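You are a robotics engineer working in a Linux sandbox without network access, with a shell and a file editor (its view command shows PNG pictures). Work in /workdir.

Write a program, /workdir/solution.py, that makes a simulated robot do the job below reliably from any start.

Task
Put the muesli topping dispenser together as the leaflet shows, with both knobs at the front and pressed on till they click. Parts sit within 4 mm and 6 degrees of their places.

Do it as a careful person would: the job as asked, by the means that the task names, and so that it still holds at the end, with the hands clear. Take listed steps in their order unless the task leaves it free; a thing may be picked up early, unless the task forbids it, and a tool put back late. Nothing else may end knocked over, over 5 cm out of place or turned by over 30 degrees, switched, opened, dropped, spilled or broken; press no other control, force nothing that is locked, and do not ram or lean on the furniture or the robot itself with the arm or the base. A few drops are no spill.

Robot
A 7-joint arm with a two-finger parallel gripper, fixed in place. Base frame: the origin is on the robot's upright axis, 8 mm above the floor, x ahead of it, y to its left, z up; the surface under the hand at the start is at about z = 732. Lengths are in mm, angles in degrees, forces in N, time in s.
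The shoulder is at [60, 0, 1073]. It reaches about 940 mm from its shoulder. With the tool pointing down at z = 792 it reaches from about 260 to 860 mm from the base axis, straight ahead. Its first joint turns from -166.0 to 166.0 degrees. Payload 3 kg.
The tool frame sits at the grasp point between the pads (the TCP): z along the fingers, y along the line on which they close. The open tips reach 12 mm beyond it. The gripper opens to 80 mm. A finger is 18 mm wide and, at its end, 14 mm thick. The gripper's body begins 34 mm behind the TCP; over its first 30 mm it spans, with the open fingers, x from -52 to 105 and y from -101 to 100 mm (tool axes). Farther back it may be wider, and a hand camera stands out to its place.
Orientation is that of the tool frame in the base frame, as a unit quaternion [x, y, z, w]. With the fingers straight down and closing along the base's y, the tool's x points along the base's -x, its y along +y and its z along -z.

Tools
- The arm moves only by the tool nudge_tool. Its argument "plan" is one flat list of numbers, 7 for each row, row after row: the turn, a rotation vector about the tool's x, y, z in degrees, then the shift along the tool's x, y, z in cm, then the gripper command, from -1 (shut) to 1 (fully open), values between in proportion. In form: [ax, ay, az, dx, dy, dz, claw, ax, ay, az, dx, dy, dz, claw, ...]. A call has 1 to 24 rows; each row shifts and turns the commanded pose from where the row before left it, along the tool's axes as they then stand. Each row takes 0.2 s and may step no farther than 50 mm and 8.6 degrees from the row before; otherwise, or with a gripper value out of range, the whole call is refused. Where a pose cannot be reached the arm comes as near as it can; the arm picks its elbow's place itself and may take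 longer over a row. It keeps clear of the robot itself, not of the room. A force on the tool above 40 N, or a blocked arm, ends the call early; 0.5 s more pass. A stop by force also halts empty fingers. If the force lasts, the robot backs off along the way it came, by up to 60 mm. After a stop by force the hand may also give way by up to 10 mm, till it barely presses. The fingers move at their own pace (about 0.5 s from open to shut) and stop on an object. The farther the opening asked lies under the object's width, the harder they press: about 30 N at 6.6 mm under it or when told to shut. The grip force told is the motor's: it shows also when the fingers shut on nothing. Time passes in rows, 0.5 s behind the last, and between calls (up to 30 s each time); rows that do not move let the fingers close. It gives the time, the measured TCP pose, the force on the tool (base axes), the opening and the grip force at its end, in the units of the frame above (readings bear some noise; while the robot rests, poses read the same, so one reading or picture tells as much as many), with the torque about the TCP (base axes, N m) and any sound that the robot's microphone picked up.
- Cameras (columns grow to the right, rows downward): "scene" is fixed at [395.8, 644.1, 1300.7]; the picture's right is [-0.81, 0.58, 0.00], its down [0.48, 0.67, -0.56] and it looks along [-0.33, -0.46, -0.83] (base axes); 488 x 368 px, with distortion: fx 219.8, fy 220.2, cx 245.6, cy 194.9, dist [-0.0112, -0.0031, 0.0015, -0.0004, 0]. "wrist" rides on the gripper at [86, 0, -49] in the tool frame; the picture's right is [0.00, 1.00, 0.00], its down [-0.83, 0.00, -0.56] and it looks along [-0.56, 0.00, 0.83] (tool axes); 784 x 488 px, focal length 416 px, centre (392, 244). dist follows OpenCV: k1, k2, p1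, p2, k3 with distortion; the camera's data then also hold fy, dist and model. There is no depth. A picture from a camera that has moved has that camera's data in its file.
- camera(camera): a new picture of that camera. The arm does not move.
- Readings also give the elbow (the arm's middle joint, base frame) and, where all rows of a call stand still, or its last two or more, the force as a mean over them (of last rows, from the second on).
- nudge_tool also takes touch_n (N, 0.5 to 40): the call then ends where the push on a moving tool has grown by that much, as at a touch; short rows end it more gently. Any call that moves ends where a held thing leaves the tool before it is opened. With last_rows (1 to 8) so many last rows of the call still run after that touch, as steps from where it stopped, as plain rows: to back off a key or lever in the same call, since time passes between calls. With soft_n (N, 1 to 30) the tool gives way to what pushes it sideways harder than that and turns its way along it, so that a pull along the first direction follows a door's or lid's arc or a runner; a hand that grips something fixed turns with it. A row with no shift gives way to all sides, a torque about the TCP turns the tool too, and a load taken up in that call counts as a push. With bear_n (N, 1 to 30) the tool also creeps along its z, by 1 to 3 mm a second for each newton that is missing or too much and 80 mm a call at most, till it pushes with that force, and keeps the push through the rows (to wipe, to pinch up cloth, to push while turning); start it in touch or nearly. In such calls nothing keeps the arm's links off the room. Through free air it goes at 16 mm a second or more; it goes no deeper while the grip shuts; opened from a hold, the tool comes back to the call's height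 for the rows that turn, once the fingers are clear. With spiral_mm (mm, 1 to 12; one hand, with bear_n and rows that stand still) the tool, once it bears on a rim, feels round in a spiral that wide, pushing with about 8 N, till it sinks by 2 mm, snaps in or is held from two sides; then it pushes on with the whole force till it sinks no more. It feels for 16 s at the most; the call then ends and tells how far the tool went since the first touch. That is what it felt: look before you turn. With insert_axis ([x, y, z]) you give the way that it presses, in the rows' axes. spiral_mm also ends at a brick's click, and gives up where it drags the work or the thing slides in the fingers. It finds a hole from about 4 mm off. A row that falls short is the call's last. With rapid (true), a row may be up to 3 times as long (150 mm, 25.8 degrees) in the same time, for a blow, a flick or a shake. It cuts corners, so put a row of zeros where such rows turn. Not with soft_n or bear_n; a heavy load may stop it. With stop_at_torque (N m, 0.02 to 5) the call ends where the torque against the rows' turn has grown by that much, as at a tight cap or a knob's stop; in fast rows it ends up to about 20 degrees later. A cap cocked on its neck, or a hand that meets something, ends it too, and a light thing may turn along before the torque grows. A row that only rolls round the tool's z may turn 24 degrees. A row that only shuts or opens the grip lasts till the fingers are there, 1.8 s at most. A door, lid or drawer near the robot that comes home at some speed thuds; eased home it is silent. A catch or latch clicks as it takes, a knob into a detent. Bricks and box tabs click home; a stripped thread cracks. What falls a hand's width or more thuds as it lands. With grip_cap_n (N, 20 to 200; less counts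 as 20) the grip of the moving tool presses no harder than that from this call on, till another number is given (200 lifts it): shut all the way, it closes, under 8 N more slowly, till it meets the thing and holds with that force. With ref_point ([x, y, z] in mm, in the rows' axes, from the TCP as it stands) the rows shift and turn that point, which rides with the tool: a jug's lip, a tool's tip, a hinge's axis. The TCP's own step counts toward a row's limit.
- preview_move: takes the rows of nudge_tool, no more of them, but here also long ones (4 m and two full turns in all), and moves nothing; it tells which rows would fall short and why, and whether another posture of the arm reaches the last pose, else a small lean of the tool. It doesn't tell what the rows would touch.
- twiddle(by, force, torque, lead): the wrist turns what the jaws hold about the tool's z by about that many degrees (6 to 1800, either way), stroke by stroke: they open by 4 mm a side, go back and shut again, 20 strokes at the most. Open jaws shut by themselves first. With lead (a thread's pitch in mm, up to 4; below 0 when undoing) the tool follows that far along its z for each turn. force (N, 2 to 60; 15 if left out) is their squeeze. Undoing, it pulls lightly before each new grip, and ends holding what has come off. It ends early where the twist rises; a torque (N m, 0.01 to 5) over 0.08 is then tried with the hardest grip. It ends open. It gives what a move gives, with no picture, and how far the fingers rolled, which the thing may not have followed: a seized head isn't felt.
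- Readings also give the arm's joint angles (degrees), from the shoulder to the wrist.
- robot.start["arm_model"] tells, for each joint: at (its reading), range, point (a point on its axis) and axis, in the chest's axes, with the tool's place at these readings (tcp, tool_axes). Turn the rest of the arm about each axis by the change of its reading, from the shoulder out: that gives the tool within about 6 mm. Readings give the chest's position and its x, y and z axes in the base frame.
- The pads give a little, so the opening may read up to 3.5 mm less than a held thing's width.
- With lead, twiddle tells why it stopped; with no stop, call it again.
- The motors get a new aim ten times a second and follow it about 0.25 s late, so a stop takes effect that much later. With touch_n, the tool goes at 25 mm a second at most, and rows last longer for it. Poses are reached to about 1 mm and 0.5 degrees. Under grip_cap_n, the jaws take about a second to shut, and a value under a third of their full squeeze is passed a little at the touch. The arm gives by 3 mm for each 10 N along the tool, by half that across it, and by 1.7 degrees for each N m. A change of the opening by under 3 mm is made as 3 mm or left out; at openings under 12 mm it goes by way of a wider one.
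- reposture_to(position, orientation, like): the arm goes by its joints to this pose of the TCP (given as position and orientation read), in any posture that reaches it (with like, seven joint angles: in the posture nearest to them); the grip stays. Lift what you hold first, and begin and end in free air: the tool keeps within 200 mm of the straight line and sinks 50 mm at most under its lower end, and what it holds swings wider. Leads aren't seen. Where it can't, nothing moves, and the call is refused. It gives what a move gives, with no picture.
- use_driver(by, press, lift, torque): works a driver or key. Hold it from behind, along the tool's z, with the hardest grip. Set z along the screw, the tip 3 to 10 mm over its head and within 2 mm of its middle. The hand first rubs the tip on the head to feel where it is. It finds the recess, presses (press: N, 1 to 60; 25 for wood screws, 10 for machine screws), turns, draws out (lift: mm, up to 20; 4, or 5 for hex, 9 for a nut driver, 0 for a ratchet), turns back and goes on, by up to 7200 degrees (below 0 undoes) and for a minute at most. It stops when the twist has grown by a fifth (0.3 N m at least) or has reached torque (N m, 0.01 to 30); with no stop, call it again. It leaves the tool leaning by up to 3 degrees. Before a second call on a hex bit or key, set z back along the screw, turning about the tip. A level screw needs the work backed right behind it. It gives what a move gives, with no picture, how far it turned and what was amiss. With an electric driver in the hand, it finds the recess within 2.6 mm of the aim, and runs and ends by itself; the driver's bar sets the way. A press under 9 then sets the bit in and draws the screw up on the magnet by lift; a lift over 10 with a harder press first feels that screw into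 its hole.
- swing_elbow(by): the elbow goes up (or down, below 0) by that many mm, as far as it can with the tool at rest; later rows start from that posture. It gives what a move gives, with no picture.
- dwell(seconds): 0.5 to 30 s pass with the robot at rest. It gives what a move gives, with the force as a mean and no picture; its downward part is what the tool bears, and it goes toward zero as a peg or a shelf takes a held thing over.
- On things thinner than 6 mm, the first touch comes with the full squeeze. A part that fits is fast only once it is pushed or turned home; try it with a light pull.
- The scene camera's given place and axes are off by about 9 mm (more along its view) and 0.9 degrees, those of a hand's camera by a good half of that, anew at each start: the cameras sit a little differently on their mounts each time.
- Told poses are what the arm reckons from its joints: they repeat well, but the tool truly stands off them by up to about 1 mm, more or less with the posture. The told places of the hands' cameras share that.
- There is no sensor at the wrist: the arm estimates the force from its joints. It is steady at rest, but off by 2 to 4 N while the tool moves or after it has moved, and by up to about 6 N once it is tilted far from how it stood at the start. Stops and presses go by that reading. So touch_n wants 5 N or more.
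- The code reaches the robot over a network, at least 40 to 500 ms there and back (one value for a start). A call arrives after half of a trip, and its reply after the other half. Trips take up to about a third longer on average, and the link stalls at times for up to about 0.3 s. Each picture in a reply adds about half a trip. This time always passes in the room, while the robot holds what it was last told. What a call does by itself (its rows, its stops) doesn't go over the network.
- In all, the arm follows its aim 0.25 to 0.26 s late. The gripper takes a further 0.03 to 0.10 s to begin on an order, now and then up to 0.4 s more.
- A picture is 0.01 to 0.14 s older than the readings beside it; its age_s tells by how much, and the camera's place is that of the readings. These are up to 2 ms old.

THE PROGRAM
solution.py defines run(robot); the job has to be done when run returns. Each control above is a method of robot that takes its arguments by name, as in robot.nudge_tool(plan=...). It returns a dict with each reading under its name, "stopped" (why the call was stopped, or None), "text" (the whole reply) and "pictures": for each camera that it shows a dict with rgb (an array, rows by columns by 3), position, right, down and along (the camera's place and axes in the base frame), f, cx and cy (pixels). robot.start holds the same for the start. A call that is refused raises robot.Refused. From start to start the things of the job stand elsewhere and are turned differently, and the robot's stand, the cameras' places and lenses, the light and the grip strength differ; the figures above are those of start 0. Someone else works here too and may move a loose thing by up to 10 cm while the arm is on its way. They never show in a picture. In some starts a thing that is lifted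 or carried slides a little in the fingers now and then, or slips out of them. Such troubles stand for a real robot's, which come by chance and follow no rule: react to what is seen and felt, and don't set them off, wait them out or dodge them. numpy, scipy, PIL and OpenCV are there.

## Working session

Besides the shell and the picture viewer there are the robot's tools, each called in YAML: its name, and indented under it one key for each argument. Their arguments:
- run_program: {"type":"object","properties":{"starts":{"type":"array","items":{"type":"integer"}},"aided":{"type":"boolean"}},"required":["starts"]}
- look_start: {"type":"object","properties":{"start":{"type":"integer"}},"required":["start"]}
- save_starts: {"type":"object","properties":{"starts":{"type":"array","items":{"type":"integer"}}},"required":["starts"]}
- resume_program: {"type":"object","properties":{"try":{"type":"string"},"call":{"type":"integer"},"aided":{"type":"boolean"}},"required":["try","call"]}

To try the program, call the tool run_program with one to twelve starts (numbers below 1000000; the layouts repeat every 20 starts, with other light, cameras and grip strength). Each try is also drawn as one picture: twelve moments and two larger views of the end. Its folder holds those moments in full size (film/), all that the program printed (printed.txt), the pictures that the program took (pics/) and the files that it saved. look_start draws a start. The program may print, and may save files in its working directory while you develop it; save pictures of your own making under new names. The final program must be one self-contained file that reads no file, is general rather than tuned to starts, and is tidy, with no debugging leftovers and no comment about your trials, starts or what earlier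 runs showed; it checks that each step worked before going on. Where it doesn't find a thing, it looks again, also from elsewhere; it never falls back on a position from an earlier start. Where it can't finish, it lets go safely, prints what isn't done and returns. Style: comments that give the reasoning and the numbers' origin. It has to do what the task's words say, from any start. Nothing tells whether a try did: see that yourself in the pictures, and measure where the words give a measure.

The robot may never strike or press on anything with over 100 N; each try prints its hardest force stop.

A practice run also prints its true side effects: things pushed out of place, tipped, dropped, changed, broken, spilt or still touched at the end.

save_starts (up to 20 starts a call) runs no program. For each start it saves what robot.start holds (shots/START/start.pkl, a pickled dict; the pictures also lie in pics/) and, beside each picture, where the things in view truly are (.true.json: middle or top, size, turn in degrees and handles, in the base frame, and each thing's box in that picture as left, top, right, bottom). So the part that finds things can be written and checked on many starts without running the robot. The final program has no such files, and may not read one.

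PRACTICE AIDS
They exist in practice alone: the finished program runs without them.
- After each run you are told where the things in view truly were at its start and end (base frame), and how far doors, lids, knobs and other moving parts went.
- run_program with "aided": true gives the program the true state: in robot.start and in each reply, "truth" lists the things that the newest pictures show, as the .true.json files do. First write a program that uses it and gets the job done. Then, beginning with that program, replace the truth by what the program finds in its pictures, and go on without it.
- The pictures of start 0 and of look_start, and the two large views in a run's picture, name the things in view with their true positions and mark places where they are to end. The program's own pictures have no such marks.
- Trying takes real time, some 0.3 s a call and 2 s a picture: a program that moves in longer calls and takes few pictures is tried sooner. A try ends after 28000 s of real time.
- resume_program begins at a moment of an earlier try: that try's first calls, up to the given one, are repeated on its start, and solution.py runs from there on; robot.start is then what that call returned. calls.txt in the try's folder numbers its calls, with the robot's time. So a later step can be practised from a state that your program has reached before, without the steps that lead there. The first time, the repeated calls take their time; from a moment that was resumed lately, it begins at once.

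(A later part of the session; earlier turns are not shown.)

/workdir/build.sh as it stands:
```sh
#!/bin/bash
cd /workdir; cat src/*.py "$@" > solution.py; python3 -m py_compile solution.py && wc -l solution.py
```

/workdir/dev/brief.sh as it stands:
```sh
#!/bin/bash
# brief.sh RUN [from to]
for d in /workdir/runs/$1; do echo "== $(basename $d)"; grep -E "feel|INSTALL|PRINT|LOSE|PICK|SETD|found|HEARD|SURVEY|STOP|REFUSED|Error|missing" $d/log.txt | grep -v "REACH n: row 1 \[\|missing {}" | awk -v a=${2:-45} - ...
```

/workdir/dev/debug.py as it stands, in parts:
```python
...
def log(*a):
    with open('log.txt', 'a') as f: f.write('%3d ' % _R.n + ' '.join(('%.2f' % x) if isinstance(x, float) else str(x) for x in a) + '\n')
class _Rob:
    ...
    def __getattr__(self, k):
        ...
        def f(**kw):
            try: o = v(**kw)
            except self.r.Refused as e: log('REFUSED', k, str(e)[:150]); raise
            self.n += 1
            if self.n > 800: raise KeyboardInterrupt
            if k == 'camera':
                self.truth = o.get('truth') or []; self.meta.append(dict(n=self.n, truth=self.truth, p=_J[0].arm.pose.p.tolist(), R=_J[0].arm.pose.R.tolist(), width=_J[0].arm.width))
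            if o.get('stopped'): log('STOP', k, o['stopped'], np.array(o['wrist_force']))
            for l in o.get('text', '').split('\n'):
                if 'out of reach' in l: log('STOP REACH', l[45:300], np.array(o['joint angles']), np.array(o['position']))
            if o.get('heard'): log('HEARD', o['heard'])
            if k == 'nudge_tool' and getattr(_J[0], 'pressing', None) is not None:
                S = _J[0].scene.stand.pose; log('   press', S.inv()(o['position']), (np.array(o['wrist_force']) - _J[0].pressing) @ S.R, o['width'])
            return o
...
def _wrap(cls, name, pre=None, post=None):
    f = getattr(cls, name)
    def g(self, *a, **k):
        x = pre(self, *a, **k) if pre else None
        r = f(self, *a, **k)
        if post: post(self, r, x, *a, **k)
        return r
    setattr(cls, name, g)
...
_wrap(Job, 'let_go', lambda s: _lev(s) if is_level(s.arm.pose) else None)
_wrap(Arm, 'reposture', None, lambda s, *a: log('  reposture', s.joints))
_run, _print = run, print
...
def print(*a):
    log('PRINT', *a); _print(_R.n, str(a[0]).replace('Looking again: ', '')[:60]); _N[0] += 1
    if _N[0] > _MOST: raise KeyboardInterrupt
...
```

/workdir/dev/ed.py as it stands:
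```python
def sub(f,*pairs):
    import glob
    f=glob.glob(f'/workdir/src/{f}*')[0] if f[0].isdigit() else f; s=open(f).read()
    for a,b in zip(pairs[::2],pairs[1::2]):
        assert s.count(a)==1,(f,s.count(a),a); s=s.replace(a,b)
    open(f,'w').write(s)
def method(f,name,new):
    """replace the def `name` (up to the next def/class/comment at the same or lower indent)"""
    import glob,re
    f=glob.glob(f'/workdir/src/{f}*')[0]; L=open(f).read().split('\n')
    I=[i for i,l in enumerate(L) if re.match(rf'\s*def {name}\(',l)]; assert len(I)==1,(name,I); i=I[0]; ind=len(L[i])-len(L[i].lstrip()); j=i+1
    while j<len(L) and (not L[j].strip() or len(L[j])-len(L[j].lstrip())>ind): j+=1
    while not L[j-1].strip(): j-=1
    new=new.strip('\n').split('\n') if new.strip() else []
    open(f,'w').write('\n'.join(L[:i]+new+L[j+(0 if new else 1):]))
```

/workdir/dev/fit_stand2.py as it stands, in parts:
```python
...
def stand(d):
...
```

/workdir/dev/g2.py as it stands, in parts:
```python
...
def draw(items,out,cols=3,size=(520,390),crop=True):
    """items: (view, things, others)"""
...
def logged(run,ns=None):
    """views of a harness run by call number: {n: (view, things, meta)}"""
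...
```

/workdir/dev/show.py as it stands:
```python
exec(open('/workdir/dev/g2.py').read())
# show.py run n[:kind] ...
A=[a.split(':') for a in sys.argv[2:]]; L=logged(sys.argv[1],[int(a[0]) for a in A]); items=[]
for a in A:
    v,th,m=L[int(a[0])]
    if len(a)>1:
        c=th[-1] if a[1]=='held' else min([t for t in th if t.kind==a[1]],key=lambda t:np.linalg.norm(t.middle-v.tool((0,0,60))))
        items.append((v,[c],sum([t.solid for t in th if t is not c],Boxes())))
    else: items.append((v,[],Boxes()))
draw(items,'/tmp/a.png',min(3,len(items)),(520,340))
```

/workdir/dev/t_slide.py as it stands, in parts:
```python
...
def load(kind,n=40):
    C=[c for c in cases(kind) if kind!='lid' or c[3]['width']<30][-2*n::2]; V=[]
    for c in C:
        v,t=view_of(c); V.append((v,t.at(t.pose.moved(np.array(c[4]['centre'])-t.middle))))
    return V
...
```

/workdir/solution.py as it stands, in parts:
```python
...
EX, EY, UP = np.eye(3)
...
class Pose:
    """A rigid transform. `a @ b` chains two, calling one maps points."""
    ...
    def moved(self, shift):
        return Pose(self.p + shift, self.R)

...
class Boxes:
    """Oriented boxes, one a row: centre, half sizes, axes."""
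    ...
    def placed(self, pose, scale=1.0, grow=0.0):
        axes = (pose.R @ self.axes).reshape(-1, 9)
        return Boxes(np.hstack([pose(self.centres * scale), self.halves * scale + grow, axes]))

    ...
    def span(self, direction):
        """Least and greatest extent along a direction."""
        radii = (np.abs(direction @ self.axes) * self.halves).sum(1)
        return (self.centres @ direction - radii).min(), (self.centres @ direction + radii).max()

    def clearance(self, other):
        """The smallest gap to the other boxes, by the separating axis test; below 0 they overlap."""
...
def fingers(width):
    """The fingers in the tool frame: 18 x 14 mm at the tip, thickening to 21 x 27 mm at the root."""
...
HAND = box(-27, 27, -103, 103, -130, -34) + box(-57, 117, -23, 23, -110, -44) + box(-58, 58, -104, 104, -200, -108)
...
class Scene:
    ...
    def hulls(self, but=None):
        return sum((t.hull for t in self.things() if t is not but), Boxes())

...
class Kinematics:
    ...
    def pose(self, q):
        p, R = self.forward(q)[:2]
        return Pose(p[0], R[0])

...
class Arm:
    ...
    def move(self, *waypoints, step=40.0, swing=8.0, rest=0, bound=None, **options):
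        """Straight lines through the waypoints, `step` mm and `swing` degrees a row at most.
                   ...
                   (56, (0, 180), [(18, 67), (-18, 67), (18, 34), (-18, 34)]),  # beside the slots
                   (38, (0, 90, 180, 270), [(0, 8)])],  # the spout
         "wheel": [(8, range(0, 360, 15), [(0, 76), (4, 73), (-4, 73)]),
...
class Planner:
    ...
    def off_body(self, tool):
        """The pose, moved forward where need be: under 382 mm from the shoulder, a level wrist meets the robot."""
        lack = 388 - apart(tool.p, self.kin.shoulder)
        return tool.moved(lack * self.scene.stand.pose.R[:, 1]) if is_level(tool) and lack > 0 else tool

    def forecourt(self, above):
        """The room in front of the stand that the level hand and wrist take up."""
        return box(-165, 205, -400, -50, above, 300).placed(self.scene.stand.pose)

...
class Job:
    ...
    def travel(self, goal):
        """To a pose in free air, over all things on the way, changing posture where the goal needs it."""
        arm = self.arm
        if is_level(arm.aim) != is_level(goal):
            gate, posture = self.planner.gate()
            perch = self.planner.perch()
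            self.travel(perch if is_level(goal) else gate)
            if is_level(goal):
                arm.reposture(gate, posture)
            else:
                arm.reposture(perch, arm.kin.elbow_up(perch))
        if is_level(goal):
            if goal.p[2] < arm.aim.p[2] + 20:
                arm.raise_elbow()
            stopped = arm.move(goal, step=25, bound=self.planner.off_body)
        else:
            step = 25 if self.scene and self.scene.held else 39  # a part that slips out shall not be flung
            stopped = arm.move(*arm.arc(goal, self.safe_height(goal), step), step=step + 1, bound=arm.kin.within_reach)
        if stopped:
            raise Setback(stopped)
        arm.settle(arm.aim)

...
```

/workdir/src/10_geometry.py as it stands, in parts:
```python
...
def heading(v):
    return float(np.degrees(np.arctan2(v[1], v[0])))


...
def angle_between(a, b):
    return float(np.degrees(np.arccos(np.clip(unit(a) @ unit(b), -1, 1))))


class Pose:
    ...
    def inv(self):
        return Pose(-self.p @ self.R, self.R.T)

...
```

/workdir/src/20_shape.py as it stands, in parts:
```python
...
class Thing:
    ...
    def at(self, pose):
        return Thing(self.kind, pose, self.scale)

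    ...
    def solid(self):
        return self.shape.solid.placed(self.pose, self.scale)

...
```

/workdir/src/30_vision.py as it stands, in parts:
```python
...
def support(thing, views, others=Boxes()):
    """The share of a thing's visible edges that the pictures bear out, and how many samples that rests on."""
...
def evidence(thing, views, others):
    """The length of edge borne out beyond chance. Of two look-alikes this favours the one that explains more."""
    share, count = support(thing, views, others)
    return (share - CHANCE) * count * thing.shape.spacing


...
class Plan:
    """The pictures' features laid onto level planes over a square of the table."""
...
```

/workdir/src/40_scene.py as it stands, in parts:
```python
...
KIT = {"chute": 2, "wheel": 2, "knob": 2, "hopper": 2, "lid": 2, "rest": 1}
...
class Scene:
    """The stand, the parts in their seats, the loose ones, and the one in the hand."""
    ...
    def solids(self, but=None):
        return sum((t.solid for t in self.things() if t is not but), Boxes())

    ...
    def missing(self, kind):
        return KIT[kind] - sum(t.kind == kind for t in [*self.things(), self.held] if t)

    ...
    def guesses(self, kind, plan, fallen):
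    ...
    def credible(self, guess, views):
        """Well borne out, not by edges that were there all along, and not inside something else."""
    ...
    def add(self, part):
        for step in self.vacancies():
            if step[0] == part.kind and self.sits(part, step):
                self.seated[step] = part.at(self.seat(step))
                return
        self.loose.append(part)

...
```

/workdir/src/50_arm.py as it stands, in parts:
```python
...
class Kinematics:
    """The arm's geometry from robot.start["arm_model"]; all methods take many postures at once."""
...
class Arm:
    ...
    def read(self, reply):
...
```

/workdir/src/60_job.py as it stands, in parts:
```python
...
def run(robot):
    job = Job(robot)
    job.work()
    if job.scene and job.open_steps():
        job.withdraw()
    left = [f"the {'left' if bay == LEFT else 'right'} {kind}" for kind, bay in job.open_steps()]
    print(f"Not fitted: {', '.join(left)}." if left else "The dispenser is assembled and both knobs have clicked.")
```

View /workdir/runs/038_start2/film.png

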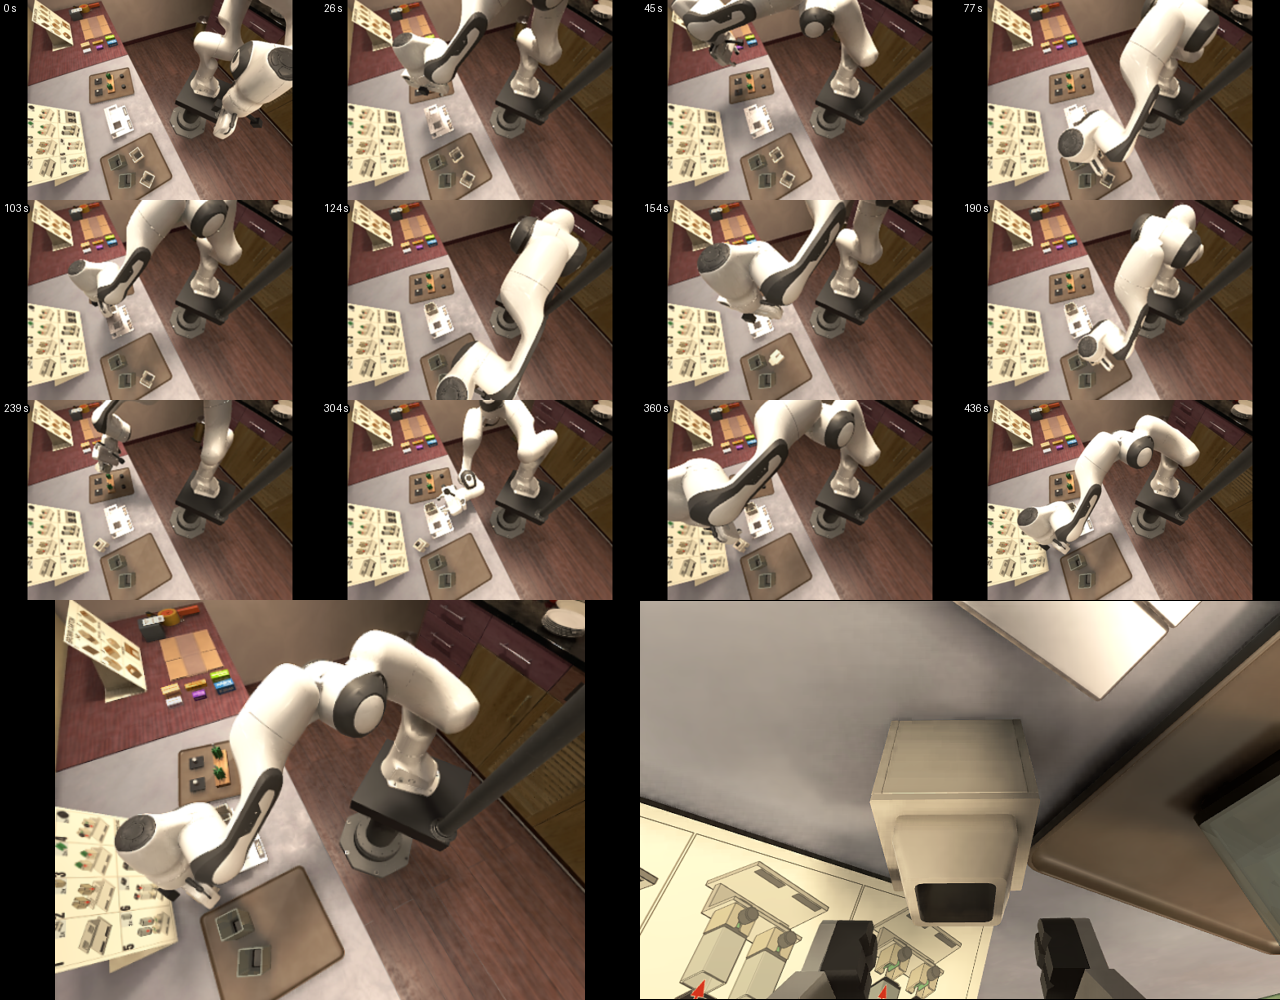

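```bash
cd /workdir && python3 - <<'E'
import sys; sys.path.insert(0,'/workdir/dev')
from ed import *
sub('55','''    def forecourt(self, above):''','''    def level_way(self, start, goal, opening):
        """Waypoints of a level tool: straight where that passes everything by 10 mm, else 30 mm over it all."""
        scene = self.scene
        body = (HAND + fingers(opening) + (scene.held.hull if scene.held else Boxes())).placed(Pose(R=goal.R))
        line = (self.off_body(Pose(p, goal.R)).p for p in np.linspace(start.p, goal.p, 25))
        if all(body.placed(Pose(p)).clearance(scene.hulls()) > 10 for p in line):
            return [goal]
        height = scene.hulls().span(UP)[1] + 30 - body.span(UP)[0]
        return [pose.moved(max(0, height - pose.p[2]) * UP) for pose in (start, goal)] + [goal]

    def forecourt(self, above):''','(38, (0, 90, 180, 270), [(0, 8)])','(41.5, (0, 90, 180, 270), [(0, 8)])')
sub('60','''            stopped = arm.move(goal, step=25, bound=self.planner.off_body)
''','''            stopped = arm.move(*self.planner.level_way(arm.aim, goal, arm.width), step=25, bound=self.planner.off_body)
''')
sub('/workdir/dev/debug.py',"_wrap(Arm, 'reposture'","""_wrap(Planner, 'level_way', None, lambda s, r, *a: log('  level way', len(r)))
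_wrap(Arm, 'close_on', None, lambda s, r, x, w: log('  closed', s.width, 'of', float(w)))
_wrap(Arm, 'reposture'""")
E
python3 dev/show.py 038_start2 199:chute 178:chute 104:chute
cat > /tmp/c.py <<'E'
_KINDS, _DROPS, _SEED = ['knobL', 'chute', 'hopper', 'lid', 'wheel'], 5, 0
E
./build.sh dev/debug.py dev/chaos.py /tmp/c.py; sed -i 's/self.n > 800/self.n > 1100/' dev/debug.py solution.py
```

```text
1928 solution.py
```

View /tmp/a.png

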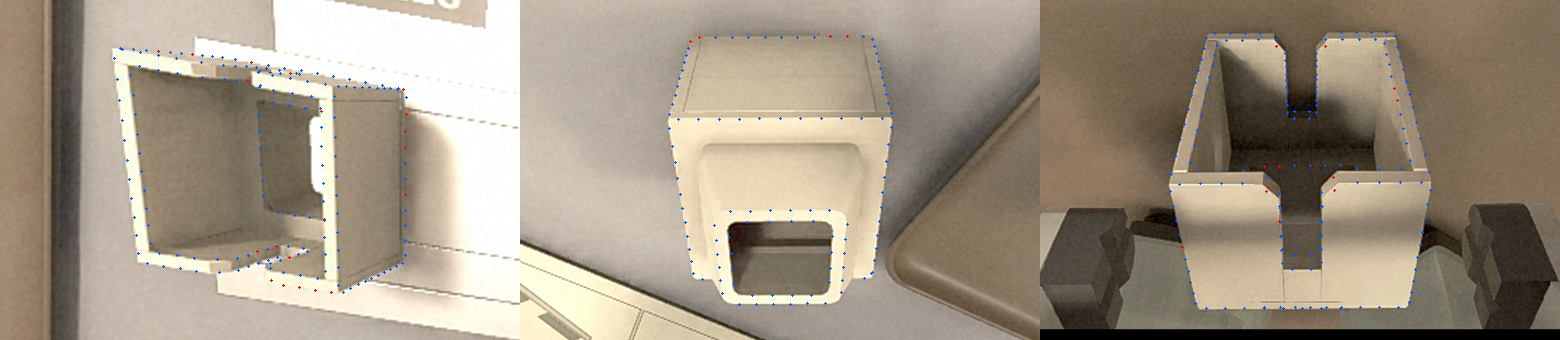

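run_program:
  starts: [2,3,7,13]
  aided: true

```text
start 2: the program ran to its end; ended at 1332 s after 723 calls; force stops 0; side effects: none; picture: runs/039_start2/film.png
truly, at the start (base frame, mm): cream chute middle [77.0, 725.0, 785.0], turned -86.0 degrees; green paddle wheel middle [623.0, 379.0, 796.0], turned -45.0 degrees; clear hopper middle [159.0, 775.0, 806.0], turned -56.0 degrees; hopper lid middle [686.0, 446.0, 765.0], turned -45.0 degrees; cream chute middle [187.0, 660.0, 785.0], turned 157.0 degrees; green paddle wheel middle [696.0, 307.0, 796.0], turned -45.0 degrees; clear hopper middle [248.0, 737.0, 806.0], turned -33.0 degrees; hopper lid middle [763.0, 371.0, 765.0], turned -45.0 degrees; black knob middle [557.0, 315.0, 761.0], turned 135.0 degrees; black knob middle [633.0, 240.0, 761.0], turned 135.0 degrees
truly, at the end (base frame, mm): cream chute middle [374.0, 585.0, 836.0], turned -36.0 degrees; clear hopper middle [458.0, 525.0, 919.0], turned -126.0 degrees; hopper lid middle [374.0, 586.0, 982.0], turned -36.0 degrees; cream chute middle [457.0, 525.0, 836.0], turned 144.0 degrees; clear hopper middle [374.0, 586.0, 919.0], turned -36.0 degrees; hopper lid middle [766.0, 395.0, 765.0], turned -54.0 degrees; black knob middle [349.0, 550.0, 844.0], turned -35.0 degrees; black knob middle [431.0, 488.0, 844.0], turned -35.0 degrees; wheel rest middle [660.0, 343.0, 758.0], turned -44.0 degrees; wheel tray middle [660.0, 343.0, 752.0], turned -45.0 degrees; dispenser stand middle [413.0, 550.0, 784.0], turned -36.0 degrees
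57 forced drop.
58 the chute has slipped out.
141 forced drop.
142 the wheel has slipped out.
209 the knob has slipped out.
211 stopped in row 1: the held thing left the tool; the commande
268 something has been moved.
332 forced drop.
333 the knob has slipped out.
507 forced drop.
508 the hopper has slipped out.
667 forced drop.
668 the lid has slipped out.
722 stopped in row 6: the held thing left the tool; the commande
723 the lid has slipped out.
CUT

start 3: the program ran to its end; ended at 666 s after 366 calls; force stops 0; side effects: none; picture: runs/039_start3/film.png
truly, at the start (base frame, mm): cream chute middle [308.0, 558.0, 778.0], turned 137.0 degrees; green paddle wheel middle [632.0, 130.0, 782.0], turned -50.0 degrees; clear hopper middle [386.0, 615.0, 797.0], turned -129.0 degrees; hopper lid middle [754.0, 204.0, 758.0], turned -54.0 degrees; cream chute middle [374.0, 496.0, 778.0], turned -147.0 degrees; green paddle wheel middle [745.0, 67.0, 788.0], turned -54.0 degrees; clear hopper middle [417.0, 547.0, 797.0], turned -48.0 degrees; hopper lid middle [821.0, 114.0, 758.0], turned -54.0 degrees; black knob middle [612.0, 99.0, 754.0], turned 126.0 degrees; black knob middle [678.0, 8.0, 754.0], turned 126.0 degrees; chute tray middle [334.0, 555.0, 746.0], turned -48.0 degrees; dispenser stand middle [538.0, 350.0, 777.0], turned -50.0 degrees
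truly, at the end (base frame, mm): cream chute middle [572.0, 316.0, 826.0], turned 130.0 degrees; green paddle wheel middle [632.0, 130.0, 782.0], turned -50.0 degrees; clear hopper middle [386.0, 615.0, 797.0], turned -129.0 degrees; hopper lid middle [754.0, 204.0, 758.0], turned -54.0 degrees; cream chute middle [505.0, 382.0, 840.0], turned 161.0 degrees; green paddle wheel middle [745.0, 67.0, 788.0], turned -54.0 degrees; clear hopper middle [417.0, 547.0, 797.0], turned -48.0 degrees; hopper lid middle [821.0, 114.0, 758.0], turned -54.0 degrees; black knob middle [612.0, 99.0, 754.0], turned 126.0 degrees; black knob middle [678.0, 8.0, 754.0], turned 126.0 degrees; wheel rest middle [716.0, 106.0, 752.0], turned -54.0 degrees; wheel tray middle [716.0, 106.0, 746.0], turned -54.0 degrees; dispenser stand middle [538.0, 350.0, 777.0], turned -50.0 degrees
55 forced drop.
56 the chute has slipped out.
366 Not fitted: the left chute, the left wheel, the right wheel,

start 7: the program ran to its end; ended at 847 s after 488 calls; force stops 0; side effects: md hopper0 was dropped, not set down; md lid1 was dropped, not set down; md chute1 was dropped, not set down; md wheel1 was dropped, not set down; picture: runs/039_start7/film.png
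truly, at the start (base frame, mm): cream chute middle [230.0, 633.0, 773.0], turned -53.0 degrees; green paddle wheel middle [617.0, 187.0, 784.0], turned -60.0 degrees; clear hopper middle [329.0, 691.0, 796.0], turned 79.0 degrees; hopper lid middle [708.0, 233.0, 751.0], turned -60.0 degrees; cream chute middle [296.0, 545.0, 773.0], turned -53.0 degrees; green paddle wheel middle [585.0, 113.0, 778.0], turned -79.0 degrees; clear hopper middle [369.0, 592.0, 796.0], turned -85.0 degrees; hopper lid middle [757.0, 146.0, 751.0], turned -60.0 degrees; black knob middle [531.0, 133.0, 747.0], turned 120.0 degrees; black knob middle [580.0, 46.0, 747.0], turned 120.0 degrees; chute tray middle [314.0, 628.0, 737.0], turned -53.0 degrees
truly, at the end (base frame, mm): cream chute middle [483.0, 430.0, 829.0], turned -57.0 degrees; green paddle wheel middle [477.0, 425.0, 837.0], turned 123.0 degrees; clear hopper middle [301.0, 670.0, 765.0], turned 166.0 degrees; hopper lid middle [706.0, 234.0, 751.0], turned -60.0 degrees; cream chute middle [542.0, 338.0, 829.0], turned 123.0 degrees; green paddle wheel middle [535.0, 333.0, 837.0], turned 123.0 degrees; clear hopper middle [369.0, 593.0, 796.0], turned -85.0 degrees; hopper lid middle [764.0, 234.0, 758.0], turned -60.0 degrees; black knob middle [495.0, 233.0, 747.0], turned -38.0 degrees; black knob middle [579.0, 46.0, 747.0], turned 120.0 degrees; dispenser stand middle [508.0, 381.0, 773.0], turned -57.0 degrees; wheel rest middle [642.0, 140.0, 744.0], turned -60.0 degrees; wheel tray middle [642.0, 140.0, 737.0], turned -60.0 degrees; chute tray middle [314.0, 628.0, 737.0], turned -53.0 degrees
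55 forced drop.
56 the chute has slipped out.
82 stopped in row 5: the held thing left the tool; the commande
83 the chute has slipped out.
168 forced drop.
169 the wheel has slipped out.
239 something has been moved.
268 forced drop.
269 the lid has slipped out.
316 the wheel can't be fitted as it is held.
357 forced drop.
358 the hopper has slipped out.
422 the wheel has slipped out.
424 stopped in row 1: the held thing left the tool; the commande
488 forced drop.
CUT

start 13: the program ran to its end; ended at 1064 s after 658 calls; force stops 0; side effects: none; picture: runs/039_start13/film.png
truly, at the start (base frame, mm): cream chute middle [481.0, 351.0, 771.0], turned 14.0 degrees; green paddle wheel middle [473.0, -217.0, 781.0], turned -94.0 degrees; clear hopper middle [555.0, 308.0, 791.0], turned -16.0 degrees; hopper lid middle [570.0, -224.0, 751.0], turned -94.0 degrees; cream chute middle [481.0, 244.0, 771.0], turned 32.0 degrees; green paddle wheel middle [466.0, -315.0, 781.0], turned -94.0 degrees; clear hopper middle [571.0, 235.0, 791.0], turned -102.0 degrees; hopper lid middle [563.0, -322.0, 751.0], turned -94.0 degrees; black knob middle [376.0, -210.0, 748.0], turned 86.0 degrees; black knob middle [369.0, -307.0, 748.0], turned 86.0 degrees
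truly, at the end (base frame, mm): cream chute middle [529.0, 57.0, 821.0], turned 85.0 degrees; green paddle wheel middle [521.0, 57.0, 828.0], turned 86.0 degrees; clear hopper middle [555.0, 308.0, 791.0], turned -16.0 degrees; hopper lid middle [573.0, -224.0, 751.0], turned -93.0 degrees; cream chute middle [519.0, -41.0, 821.0], turned -95.0 degrees; green paddle wheel middle [511.0, -39.0, 828.0], turned 85.0 degrees; clear hopper middle [571.0, 235.0, 791.0], turned -102.0 degrees; hopper lid middle [566.0, -322.0, 751.0], turned -93.0 degrees; black knob middle [486.0, -104.0, 747.0], turned -171.0 degrees; black knob middle [486.0, 60.0, 828.0], turned -94.0 degrees; dispenser stand middle [519.0, 9.0, 770.0], turned -95.0 degrees; wheel rest middle [474.0, -262.0, 745.0], turned -95.0 degrees; wheel tray middle [474.0, -268.0, 739.0], turned -93.0 degrees
57 forced drop.
58 the chute has slipped out.
137 forced drop.
138 the wheel has slipped out.
190 stopped in row 1: the held thing left the tool; the commande
191 the wheel has slipped out.
224 something has been moved.
506 forced drop.
507 the knob has slipped out.
570 there is no way to take the knob.
591 there is no way to take the knob.
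604 there is no way to take the knob.
631 there is no way to take the knob.
644 there is no way to take the knob.
657 there is no way to take the knob.
CUT
```

```bash
cd /workdir && sed -i 's/grep -v "REACH n: row 1 \\\[\\|missing {}"/grep -v "REACH n: row 1 \\[\\|missing {}\\|PRINT.*\\(forced\\|slipped\\|stopped in\\)\\|SURVEY"/' dev/brief.sh && cat dev/brief.sh | head -3 | tail -1 | cut -c1-300; dev/brief.sh '039_start3' 45 140; dev/brief.sh '039_start13' 45 600; dev/brief.sh '039_start7'; dev/brief.sh '039_start2'
```

```text
for d in /workdir/runs/$1; do echo "== $(basename $d)"; grep -E "feel|INSTALL|PRINT|LOSE|PICK|SETD|found|HEARD|SURVEY|STOP|REFUSED|Error|missing" $d/log.txt | grep -v "REACH n: row 1 \[\|missing {}\|PRINT.*\(forced\|slipped\|stopped in\)\|SURVEY" | awk -v a=${2:-45} -v b=${3:-9999} '$1>=a && $1<=b' 
== 039_start3
 [-0.33] I53
 55 STOP FORCED chute [-35.5   1.9 211.8]
 70   missing {'chute': 1} bare 268
 82   missing {'chute': 1} bare 268
 94   missing {'chute': 1} bare 268
108   missing {'chute': 1} bare 268
123   missing {'chute': 1} bare 268
138   missing {'chute': 1} bare 268
== 039_start13
 [-0.29] I55 thud
 57 STOP FORCED chute [-189.8  -52.9  209.7]
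 72   found loose chute@[-232.4  -58.6   38.1] t0 y32 0.86/524 err [-0.1  0.   0.2] | 72 chute 1.3 [-0.50] I83 [-0.47] | 97 chute 1.3 [0.90] I110 [0.46] | 124 wheel 0.0 [-0.74] I135 thud
137 STOP FORCED wheel [239.1 -40.2 227.8]
144 LOSE wheel@[326.8 -25.9  48. ] t0 y26 err [ -4.8 -56.1  11.9]
154   found loose wheel@[270.1 -25.5  37.1] t91 y-96 0.70/403 err [0.3 0.4 1.1]
154   missing {'wheel': 1} bare 381
166   missing {'wheel': 1} bare 381
178   found loose wheel@[384.6 -26.2  20.6] t93 y-83 0.66/403 err [ 0.7 -0.1 -1.2] | 178 wheel 5.4 [-0.65] I189
190 STOP nudge_tool stopped in row 1: the held thing left the tool; the commanded pose is now the measured one
205   found loose wheel@[386.4 -43.   18.2] t93 y-20 0.64/390 err [ 0.8 -0.6 -1.6] | 205 wheel 6.1 touch [5.19]
217 SETDOWN
224 LOSE wheel@[271.1 -24.5  34.8] t91 y-83 err [-16.2   1.8   0. ]
224 PRINT Looking again: something has been moved.
228 REFUSED reposture_to it found no way there; nothing moved
246   missing {'wheel': 1} bare 381
246 SETDOWN [-0.35]
270   found loose wheel@[431.8  -8.1  14.9] t90 y138 0.65/395 err [-0.2  0.3 -0.9]
270   found loose wheel@[271.7  -8.7  34. ] t91 y-3 0.67/365 err [-0.5 -0.1 -0.8] | 270 wheel 6.1 touch [7.86]
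282 SETDOWN [0.35]
308   found loose wheel@[435.   -4.8  15.1] t91 y135 0.67/399 err [-0.1  0.8  0.3] | 308 wheel 6.1 [0.37] I319 [-0.16] | 334 knob 0.0 [-0.30]
346 SETDOWN touch [3.66]
372   found loose knob@[ 332.9 -135.7   15.8] t0 y15 0.84/327 err [-0.1  0.5  1. ] | 372 knob 0.0 [0.37]
383 SETDOWN touch [3.86]
407   found loose knob@[ 334.  -139.    15.8] t2 y17 0.84/318 err [-0.5  0.6  1. ] | 407 wheel 5.2 [0.79]
420 SETDOWN [1.04]
446   found loose wheel@[451.6 -15.9  37.6] t0 y11 0.68/458 err [ 0.4  0.2 -0.2] | 446 wheel 0.0 [-0.15] I457 [-0.75] | 479 knob 0.7 [0.02] I497 thud
506 STOP FORCED knobL [126.3 -76.7 157.2]
528   found loose knob@[114.8 -22.5  13. ] t89 y9 0.65/304 err [ 0.3  0.3 -0.9] | 528 knob 0.0 [0.05] I539 [1.66] snap
570 LOSE knob@[114.4 -22.7  12.4] t89 y9 err [ 0.3  0.3 -0.9]
570 PRINT Looking again: there is no way to take the knob.
591   found loose knob@[115.  -22.8  13.5] t89 y10 0.66/306 err [ 0.2  0.5 -0.2]
591 LOSE knob@[115.  -22.8  13.5] t89 y10 err [ 0.2  0.5 -0.2]
591 PRINT Looking again: there is no way to take the knob.
== 039_start7
 [-1.05] I53 thud
 55 STOP FORCED chute [-233.2  -73.8  235.4]
 70   found loose chute@[-257.2  -82.5   41.7] t0 y128 0.79/526 err [ 0.  -0.3 -0.4] | 70 chute 1.0 [0.02] I81
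 82 STOP nudge_tool stopped in row 5: the held thing left the tool; the commanded pose is now the measured one
 97   found loose chute@[-251.2  -87.6   42. ] t0 y139 0.79/532 err [ 0.  -0.2 -0.1] | 97 chute 1.0 [0.27] I108 [-0.42] | 123 chute 0.0 [0.06] I134 [-0.19] | 148 wheel 0.0 [-0.17] I159 thud
168 STOP FORCED wheel [204.2 -58.2 215.8]
190 LOSE lid@[332.2  78.1  21.5] t0 y30 err [-42.5  -1.6   1.6]
190   found loose wheel@[328.1  76.2  22.8] t90 y30 0.60/389 err [-1.3 -0.2  1.9]
190   found loose lid@[220.4 127.2  24.1] t136 y-58 0.56/316 err [27.1 33.8  4.2] | 190 wheel 0.0 [-0.15] I201 touch [1.42] | 225 wheel 4.7
239 LOSE lid@[220.2 127.3  23.9] t136 y-58 err [27.1 33.8  4.2]
239 PRINT Looking again: something has been moved.
253   found loose lid@[354.3 114.   20.4] t0 y-0 0.63/327 err [-0.3 -0.5  0.7] | 253 lid 0.0 [0.00]
264 SETDOWN
266 LOSE wheel@[328.9  77.1  21.5] t90 y30 err [19.9  8.5  0.8] thud
268 STOP FORCED lid [210.9 129.  205.2]
283   found loose wheel@[324.6  56.5  18.5] t93 y29 0.59/391 err [ 0.3  0.7 -2.2]
283   missing {'lid': 1} bare 618
295   found loose lid@[264.3 133.8  27.4] t18 y30 0.68/422 err [-0.3  0.6 -0.2] | 295 wheel 5.3 [0.25] I308
316 PRINT Looking again: the wheel can't be fitted as it is held.
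317 SETDOWN [0.21]
342   found loose wheel@[-489.   -18.1   16.8] t89 y126 0.57/386 err [-0.8  0.1 -0.9] | 342 hopper 0.0 [0.12]
353 SETDOWN thud
357 STOP FORCED hopper [-336.5 -155.9  242.7]
372   found loose hopper@[-355.6  -13.6   33.3] t90 y167 0.71/528 err [-0.9  1.  -1.3] | 372 wheel 9.1 [0.94]
383 SETDOWN [0.29]
411   found loose wheel@[354.8  66.   20.6] t90 y144 0.60/384 err [ 0.   0.4 -1. ] | 411 wheel 5.3 [-0.18]
424 STOP nudge_tool stopped in row 1: the held thing left the tool; the commanded pose is now the measured one
438   found loose wheel@[352.3  73.2  22.3] t90 y145 0.59/384 err [-0.3 -0.4  0.7] | 438 wheel 7.3 [0.24] I449 [0.48] | 466 knob 0.0 [0.25] I478 thud
488 STOP FORCED knobL [  -2.1 -110.8  104.8]
== 039_start2
 [-0.22] I55
 57 STOP FORCED chute [-248.1  -39.   143.7]
 72   found loose chute@[-248.2  -40.1   38.7] t0 y156 0.87/530 err [-0.7 -0.3  0. ] | 72 chute 1.3 [0.01] I83 [-0.26] | 99 chute 0.0 [0.59] I112 [-0.44] | 126 wheel 0.0 [0.02] I139
141 STOP FORCED wheel [270.8 -17.5 199.4]
156   found loose wheel@[261.9 -86.7  26.2] t80 y-43 0.65/429 err [-0.1  0.   1.5] | 156 wheel 0.0 [0.84] I167 [-0.25] | 189 knob 0.1 [0.64]
207 SETDOWN
211 STOP nudge_tool stopped in row 1: the held thing left the tool; the commanded pose is now the measured one
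225   found loose knob@[ 248.7 -123.    15.4] t2 y6 0.76/295 err [-0.3  0.4  0.7] | 225 knob 0.0 [0.08]
236 SETDOWN touch [3.92]
263   found loose knob@[-234.5 -107.5   15.7] t1 y83 0.85/327 err [-0.7 -0.7  0.9] | 263 wheel 4.7
268 LOSE wheel@[263.1 -89.3  25. ] t80 y-42 err [2.8 6.5 6.2]
268 PRINT Looking again: something has been moved.
284   found loose wheel@[264.4 -96.9  19.5] t92 y-38 0.60/442 err [-0.5 -0.4  0.8] | 284 wheel 5.4 [-0.16] I295 [-0.06] | 311 knob 0.0 [1.03] I322 thud
332 STOP FORCED knobL [ 63.  -95.1 128.2]
354   found loose knob@[116.  -64.3  10.4] t1 y19 0.75/328 err [ 0.1  0.5 -0.4] | 354 knob 0.0 [-0.75] I365 [1.18] snap | 401 knob 0.7 [-0.37]
421 SETDOWN [2.70]
446   found loose knob@[ 269.6 -132.5   14.3] t2 y24 0.85/329 err [ 0.1 -0.  -0.4] | 446 knob 0.0 [-0.23] I457 [1.36] snap | 487 hopper 0.0 [0.87] I505
507 STOP FORCED hopper [  9.2  47.1 268.6]
522   found loose hopper@[-98.  132.9  26.1] t90 y80 0.73/405 err [-0.   0.8 -1. ] | 522 hopper 0.0 [0.04] I535 [0.17] | 551 hopper 9.8 [0.63]
562 SETDOWN [3.30]
590   found loose hopper@[-253.5  -38.7   31.3] t90 y79 0.74/468 err [-0.8 -1.4  0.7] | 590 hopper 4.9 [-0.49]
601 SETDOWN touch [3.28]
629   found loose hopper@[-243.7  -41.9   59.5] t0 y35 0.78/504 err [ 0.4 -0.7 -0.1] | 629 hopper 0.0 [0.01] I640 [0.42] | 654 lid 0.0 [0.52] I665 thud
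667 STOP FORCED lid [257.4  78.1 299. ]
682   found loose lid@[280.2  74.4  17.8] t1 y134 0.78/396 err [ 0.  -0.1 -0.7] | 682 lid 0.0 [0.46] I693 [0.17] | 710 lid 0.0 [-0.80] I721
722 STOP nudge_tool stopped in row 6: the held thing left the tool; the commanded pose is now the measured one
```

```bash
cd /workdir && cat dev/t_park.py | head -20; cat > dev/t_search.py <<'E'
"""t_search.py RUN n1 n2 n3 : redo a search on logged views"""
import sys; A=sys.argv[1:]; sys.argv=['x']
exec(open('/workdir/dev/lay.py').read())
def scene_at(run,n):
    m=[x for x in json.load(open(f'/workdir/runs/{run}/meta.json')) if x['n']==n][0]
    th=[Thing(k,Pose(p,R),s) for k,p,R,s in m['things']]; sc=Scene(th[0]); sc.clicked={-1,1}
    if m['held']: h=th.pop(); sc.held=h.at(Pose(m['p'],m['R']).inv()@h.pose)
    for t in th[1:]: sc.add(t)
    sc.clicked={b for k,b in sc.seated if k=='knob'}
    return sc,Kinematics(pickle.load(open(f'/workdir/shots/{int(run[9:])%20}/start.pkl','rb'))),m
def loc(sc,t): return '%s%s t%.0f y%.0f'%(t.kind,sc.stand.pose.inv()(t.middle).round(),angle_between(t.pose.R[:,2],UP),heading(t.pose.R[:,0]))
if __name__=='__main__' and len(A)>1:
    ns=[int(a) for a in A[1:]]; L=logged(A[0],ns); V=[L[n][0] for n in ns]; sc,kin,m=scene_at(A[0],ns[-1])
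    v=V[-1].camera; c=v.p+v.R[:,2]*(sc.table+30-v.p[2])/v.R[2,2]; plan=Plan(V,c,280)
    for k in KIT:
        if sc.missing(k):
            G=sc.guesses(k,plan,True)
            for g in G: print(loc(sc,g),'%.2f/%d'%support(g,V,sc.solids()),sc.credible(g,V),'%.1f'%g.solid.clearance(sc.solids()))
            b=max(G,key=lambda g:evidence(g,V,sc.solids())); draw([(v,[b],sc.solids()) for v in V],'/tmp/a.png',3,(520,340))
E
grep -E "SURVEY|missing" runs/039_start3/log.txt | sed -n 5,12p; grep camera runs/039_start3/calls.txt | awk '$1>55 && $1<85{printf "%s ", $1}'; echo; python3 dev/t_search.py 039_start3 62 66 70
```

```text
exec(open('/workdir/dev/lay.py').read())
import os
def scene_of(r):
    f=f'/tmp/sc_{r}.pkl'
    if not os.path.exists(f):
        m=json.load(open(f'runs/{r}/meta.json')); i=[k for k,x in enumerate(m) if 'things' in x][0]; L=list(logged(r,[x['n'] for x in m[i:i+6]]).values())
        st=L[0][1][0]; sc=Scene(st)
        for k,side in enumerate((1,-1)):
            g=st.pose((300*side,0,0)); V=[v for v,_,_ in L[3*k:3*k+3]]; sc.search(V,g+30*UP,False); sc.note_bare_places(V,g); sc.trays.append(np.mean([g,*[t.middle for t in sc.loose if np.linalg.norm(t.middle-g)<200]],0))
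        pickle.dump(([(t.kind,t.pose.p,t.pose.R,t.scale) for t in sc.things()],sc.bare,sc.trays),open(f,'wb'))
    th,bare,trays=pickle.load(open(f,'rb')); th=[Thing(k,Pose(p,R),s) for k,p,R,s in th]
    sc=Scene(th[0]); sc.loose=th[1:]; sc.bare=bare; sc.trays=trays
    return sc,Kinematics(pickle.load(open(f'shots/{int(r[9:])%20}/start.pkl','rb')))
if __name__=='__main__' and sys.argv[0].endswith('t_park.py'):
  for r in sys.argv[1:]:
    sc,kin=scene_of(r); st=sc.stand; P=Planner(kin,sc); t0=time.time(); I=st.pose.inv()
    print(r,[(t.kind,I(t.middle)[:2].round().tolist(),round(wrap(heading((I@t.pose).R[:,0]),t.shape.period))) for t in sc.loose],'trays',I(sc.trays)[:,:2].round().tolist(),'shoulder',I(kin.shoulder).round())
    print('%d bare %d'%(len(sc.loose),len(sc.bare)),end='')
    for step in STEPS:
        for it in range(5):
 57 SURVEY [-21.    9.4 183.1]
 70   missing {'chute': 1} bare 268
 70 SURVEY [  0. -70.   0.]
 82   missing {'chute': 1} bare 268
 82 SURVEY [280. -70.   0.]
 94   missing {'chute': 1} bare 268
 94 SURVEY [-280.  -70.    0.]
108   missing {'chute': 1} bare 268
62 66 70 74 78 82 
chute[-307.  -44.   37.] t0 y137 0.77/316 False -12.7
chute[-316.  -45.   48.] t92 y99 0.52/179 False -5.2
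chute[50. 13. 46.] t89 y29 0.50/185 False -7.9
chute[-310.  -43.   53.] t177 y136 0.45/123 False -8.5
chute[13. 18. 37.] t88 y41 0.29/136 False -13.8
chute[-44.  -6.  79.] t86 y65 0.33/336 False -14.9
chute[-55.  12.  38.] t0 y72 0.29/222 False -9.1
chute[56. 15. 35.] t87 y-133 0.21/139 False -3.7
chute[-307.  -44.   37.] t0 y137 0.78/316 False -12.8
chute[-320.  -45.   45.] t92 y120 0.65/130 False -6.6
chute[50. 13. 46.] t89 y29 0.50/185 False -7.9
```

View /tmp/a.png

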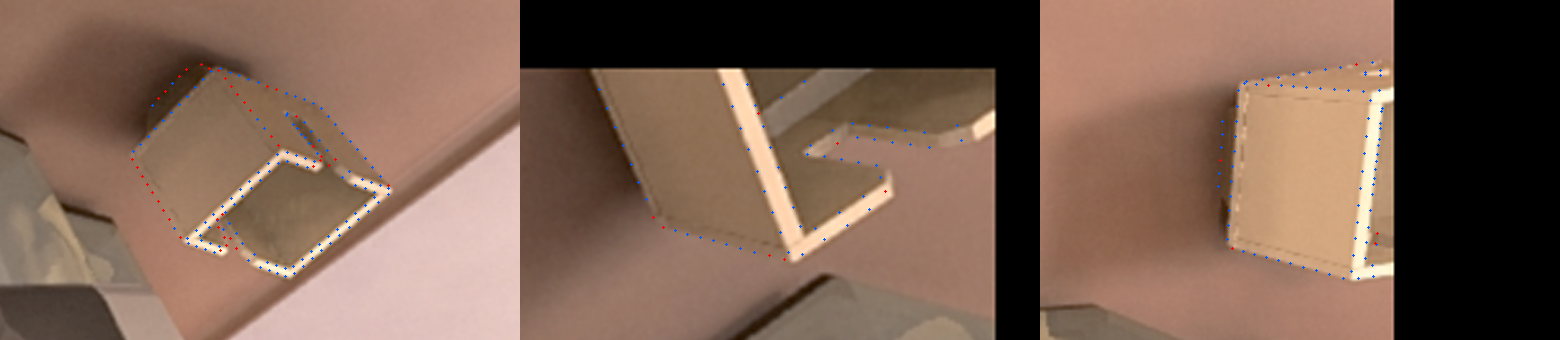

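```bash
cd /workdir && for d in runs/0[23]*; do [ -f $d/log.txt ] && awk -v d=$(basename $d) '/FORCED/{f=1} /slipped out/{if(!f){k=$6; w=1}; f=0} w==1&&/SURVEY/{s=$0; w=2} w==2&&/found/&&index($0,k){sub(/ +[0-9.]+\/[0-9]+.*/,""); sub(/.*found/,""); sub(/.*SURVEY/,"",s); print d,k,s,"->",$0; w=0} END{if(w==2) print d,k,s,"-> none"}' $d/log.txt; done; ls -d runs/0[23]* | wc -l
```

```text
021_start3 lid  [362.2  68.4  45.9] ->  loose lid@[363.   67.5  11.7] t178 y33
021_start33 lid  [358.3  96.4 151.1] ->  loose lid@[325.4  70.4  12.6] t179 y76
021_start5 hopper  [-363.2   62.   206.2] ->  loose hopper@[-385.9  152.7   39.8] t92 y-1
023_start33 wheel  [  -0.  -101.4  265.2] ->  loose wheel@[ 22.7 -95.7  37.4] t0 y36
027_start1 lid  [214.   73.3 186.5] ->  SEATED lid@[ 54.2   5.9 249.3] t1 y-47
027_start33 wheel  [  9.9 -93.9 261.8] ->  loose wheel@[  47.8 -170.6   14.9] t91 y-100
027_start33 wheel  [326.1 -25.4  77.8] ->  loose wheel@[328.  -26.7  47.6] t0 y28
027_start33 wheel  [327.  -26.8  76. ] ->  loose wheel@[327.7 -27.1  47.9] t0 y28
027_start5 wheel  [344.7 -20.1  84.9] ->  loose wheel@[346.5  39.4  21.1] t92 y146
032_start33 chute  [-230.3  -59.   137.1] ->  loose chute@[-214.8  -77.4   37.7] t0 y27
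032_start33 knob 230 SURVEY [-40.5 -65.2  94.6] -> none
037_start15 knob  [   0.7 -104.3  103. ] ->  loose knob@[ -99.5 -153.3   14.7] t89 y92
038_start18 lid  [329.3  87.2 199.2] ->  loose lid@[342.7 100.   17.5] t1 y156
038_start2 chute  [-212.8   14.5  195.3] ->  loose chute@[-259.   -26.4   31. ] t90 y-16
039_start13 wheel  [384.2 -25.5  58.5] ->  loose wheel@[386.4 -43.   18.2] t93 y-20
039_start2 knob  [ 252.5 -116.8   45. ] ->  loose knob@[ 248.7 -123.    15.4] t2 y6
039_start7 chute  [-256.4  -82.1  183.6] ->  loose chute@[-251.2  -87.6   42. ] t0 y139
039_start7 wheel  [354.8  65.4  53. ] ->  loose wheel@[352.3  73.2  22.3] t90 y145
59
```

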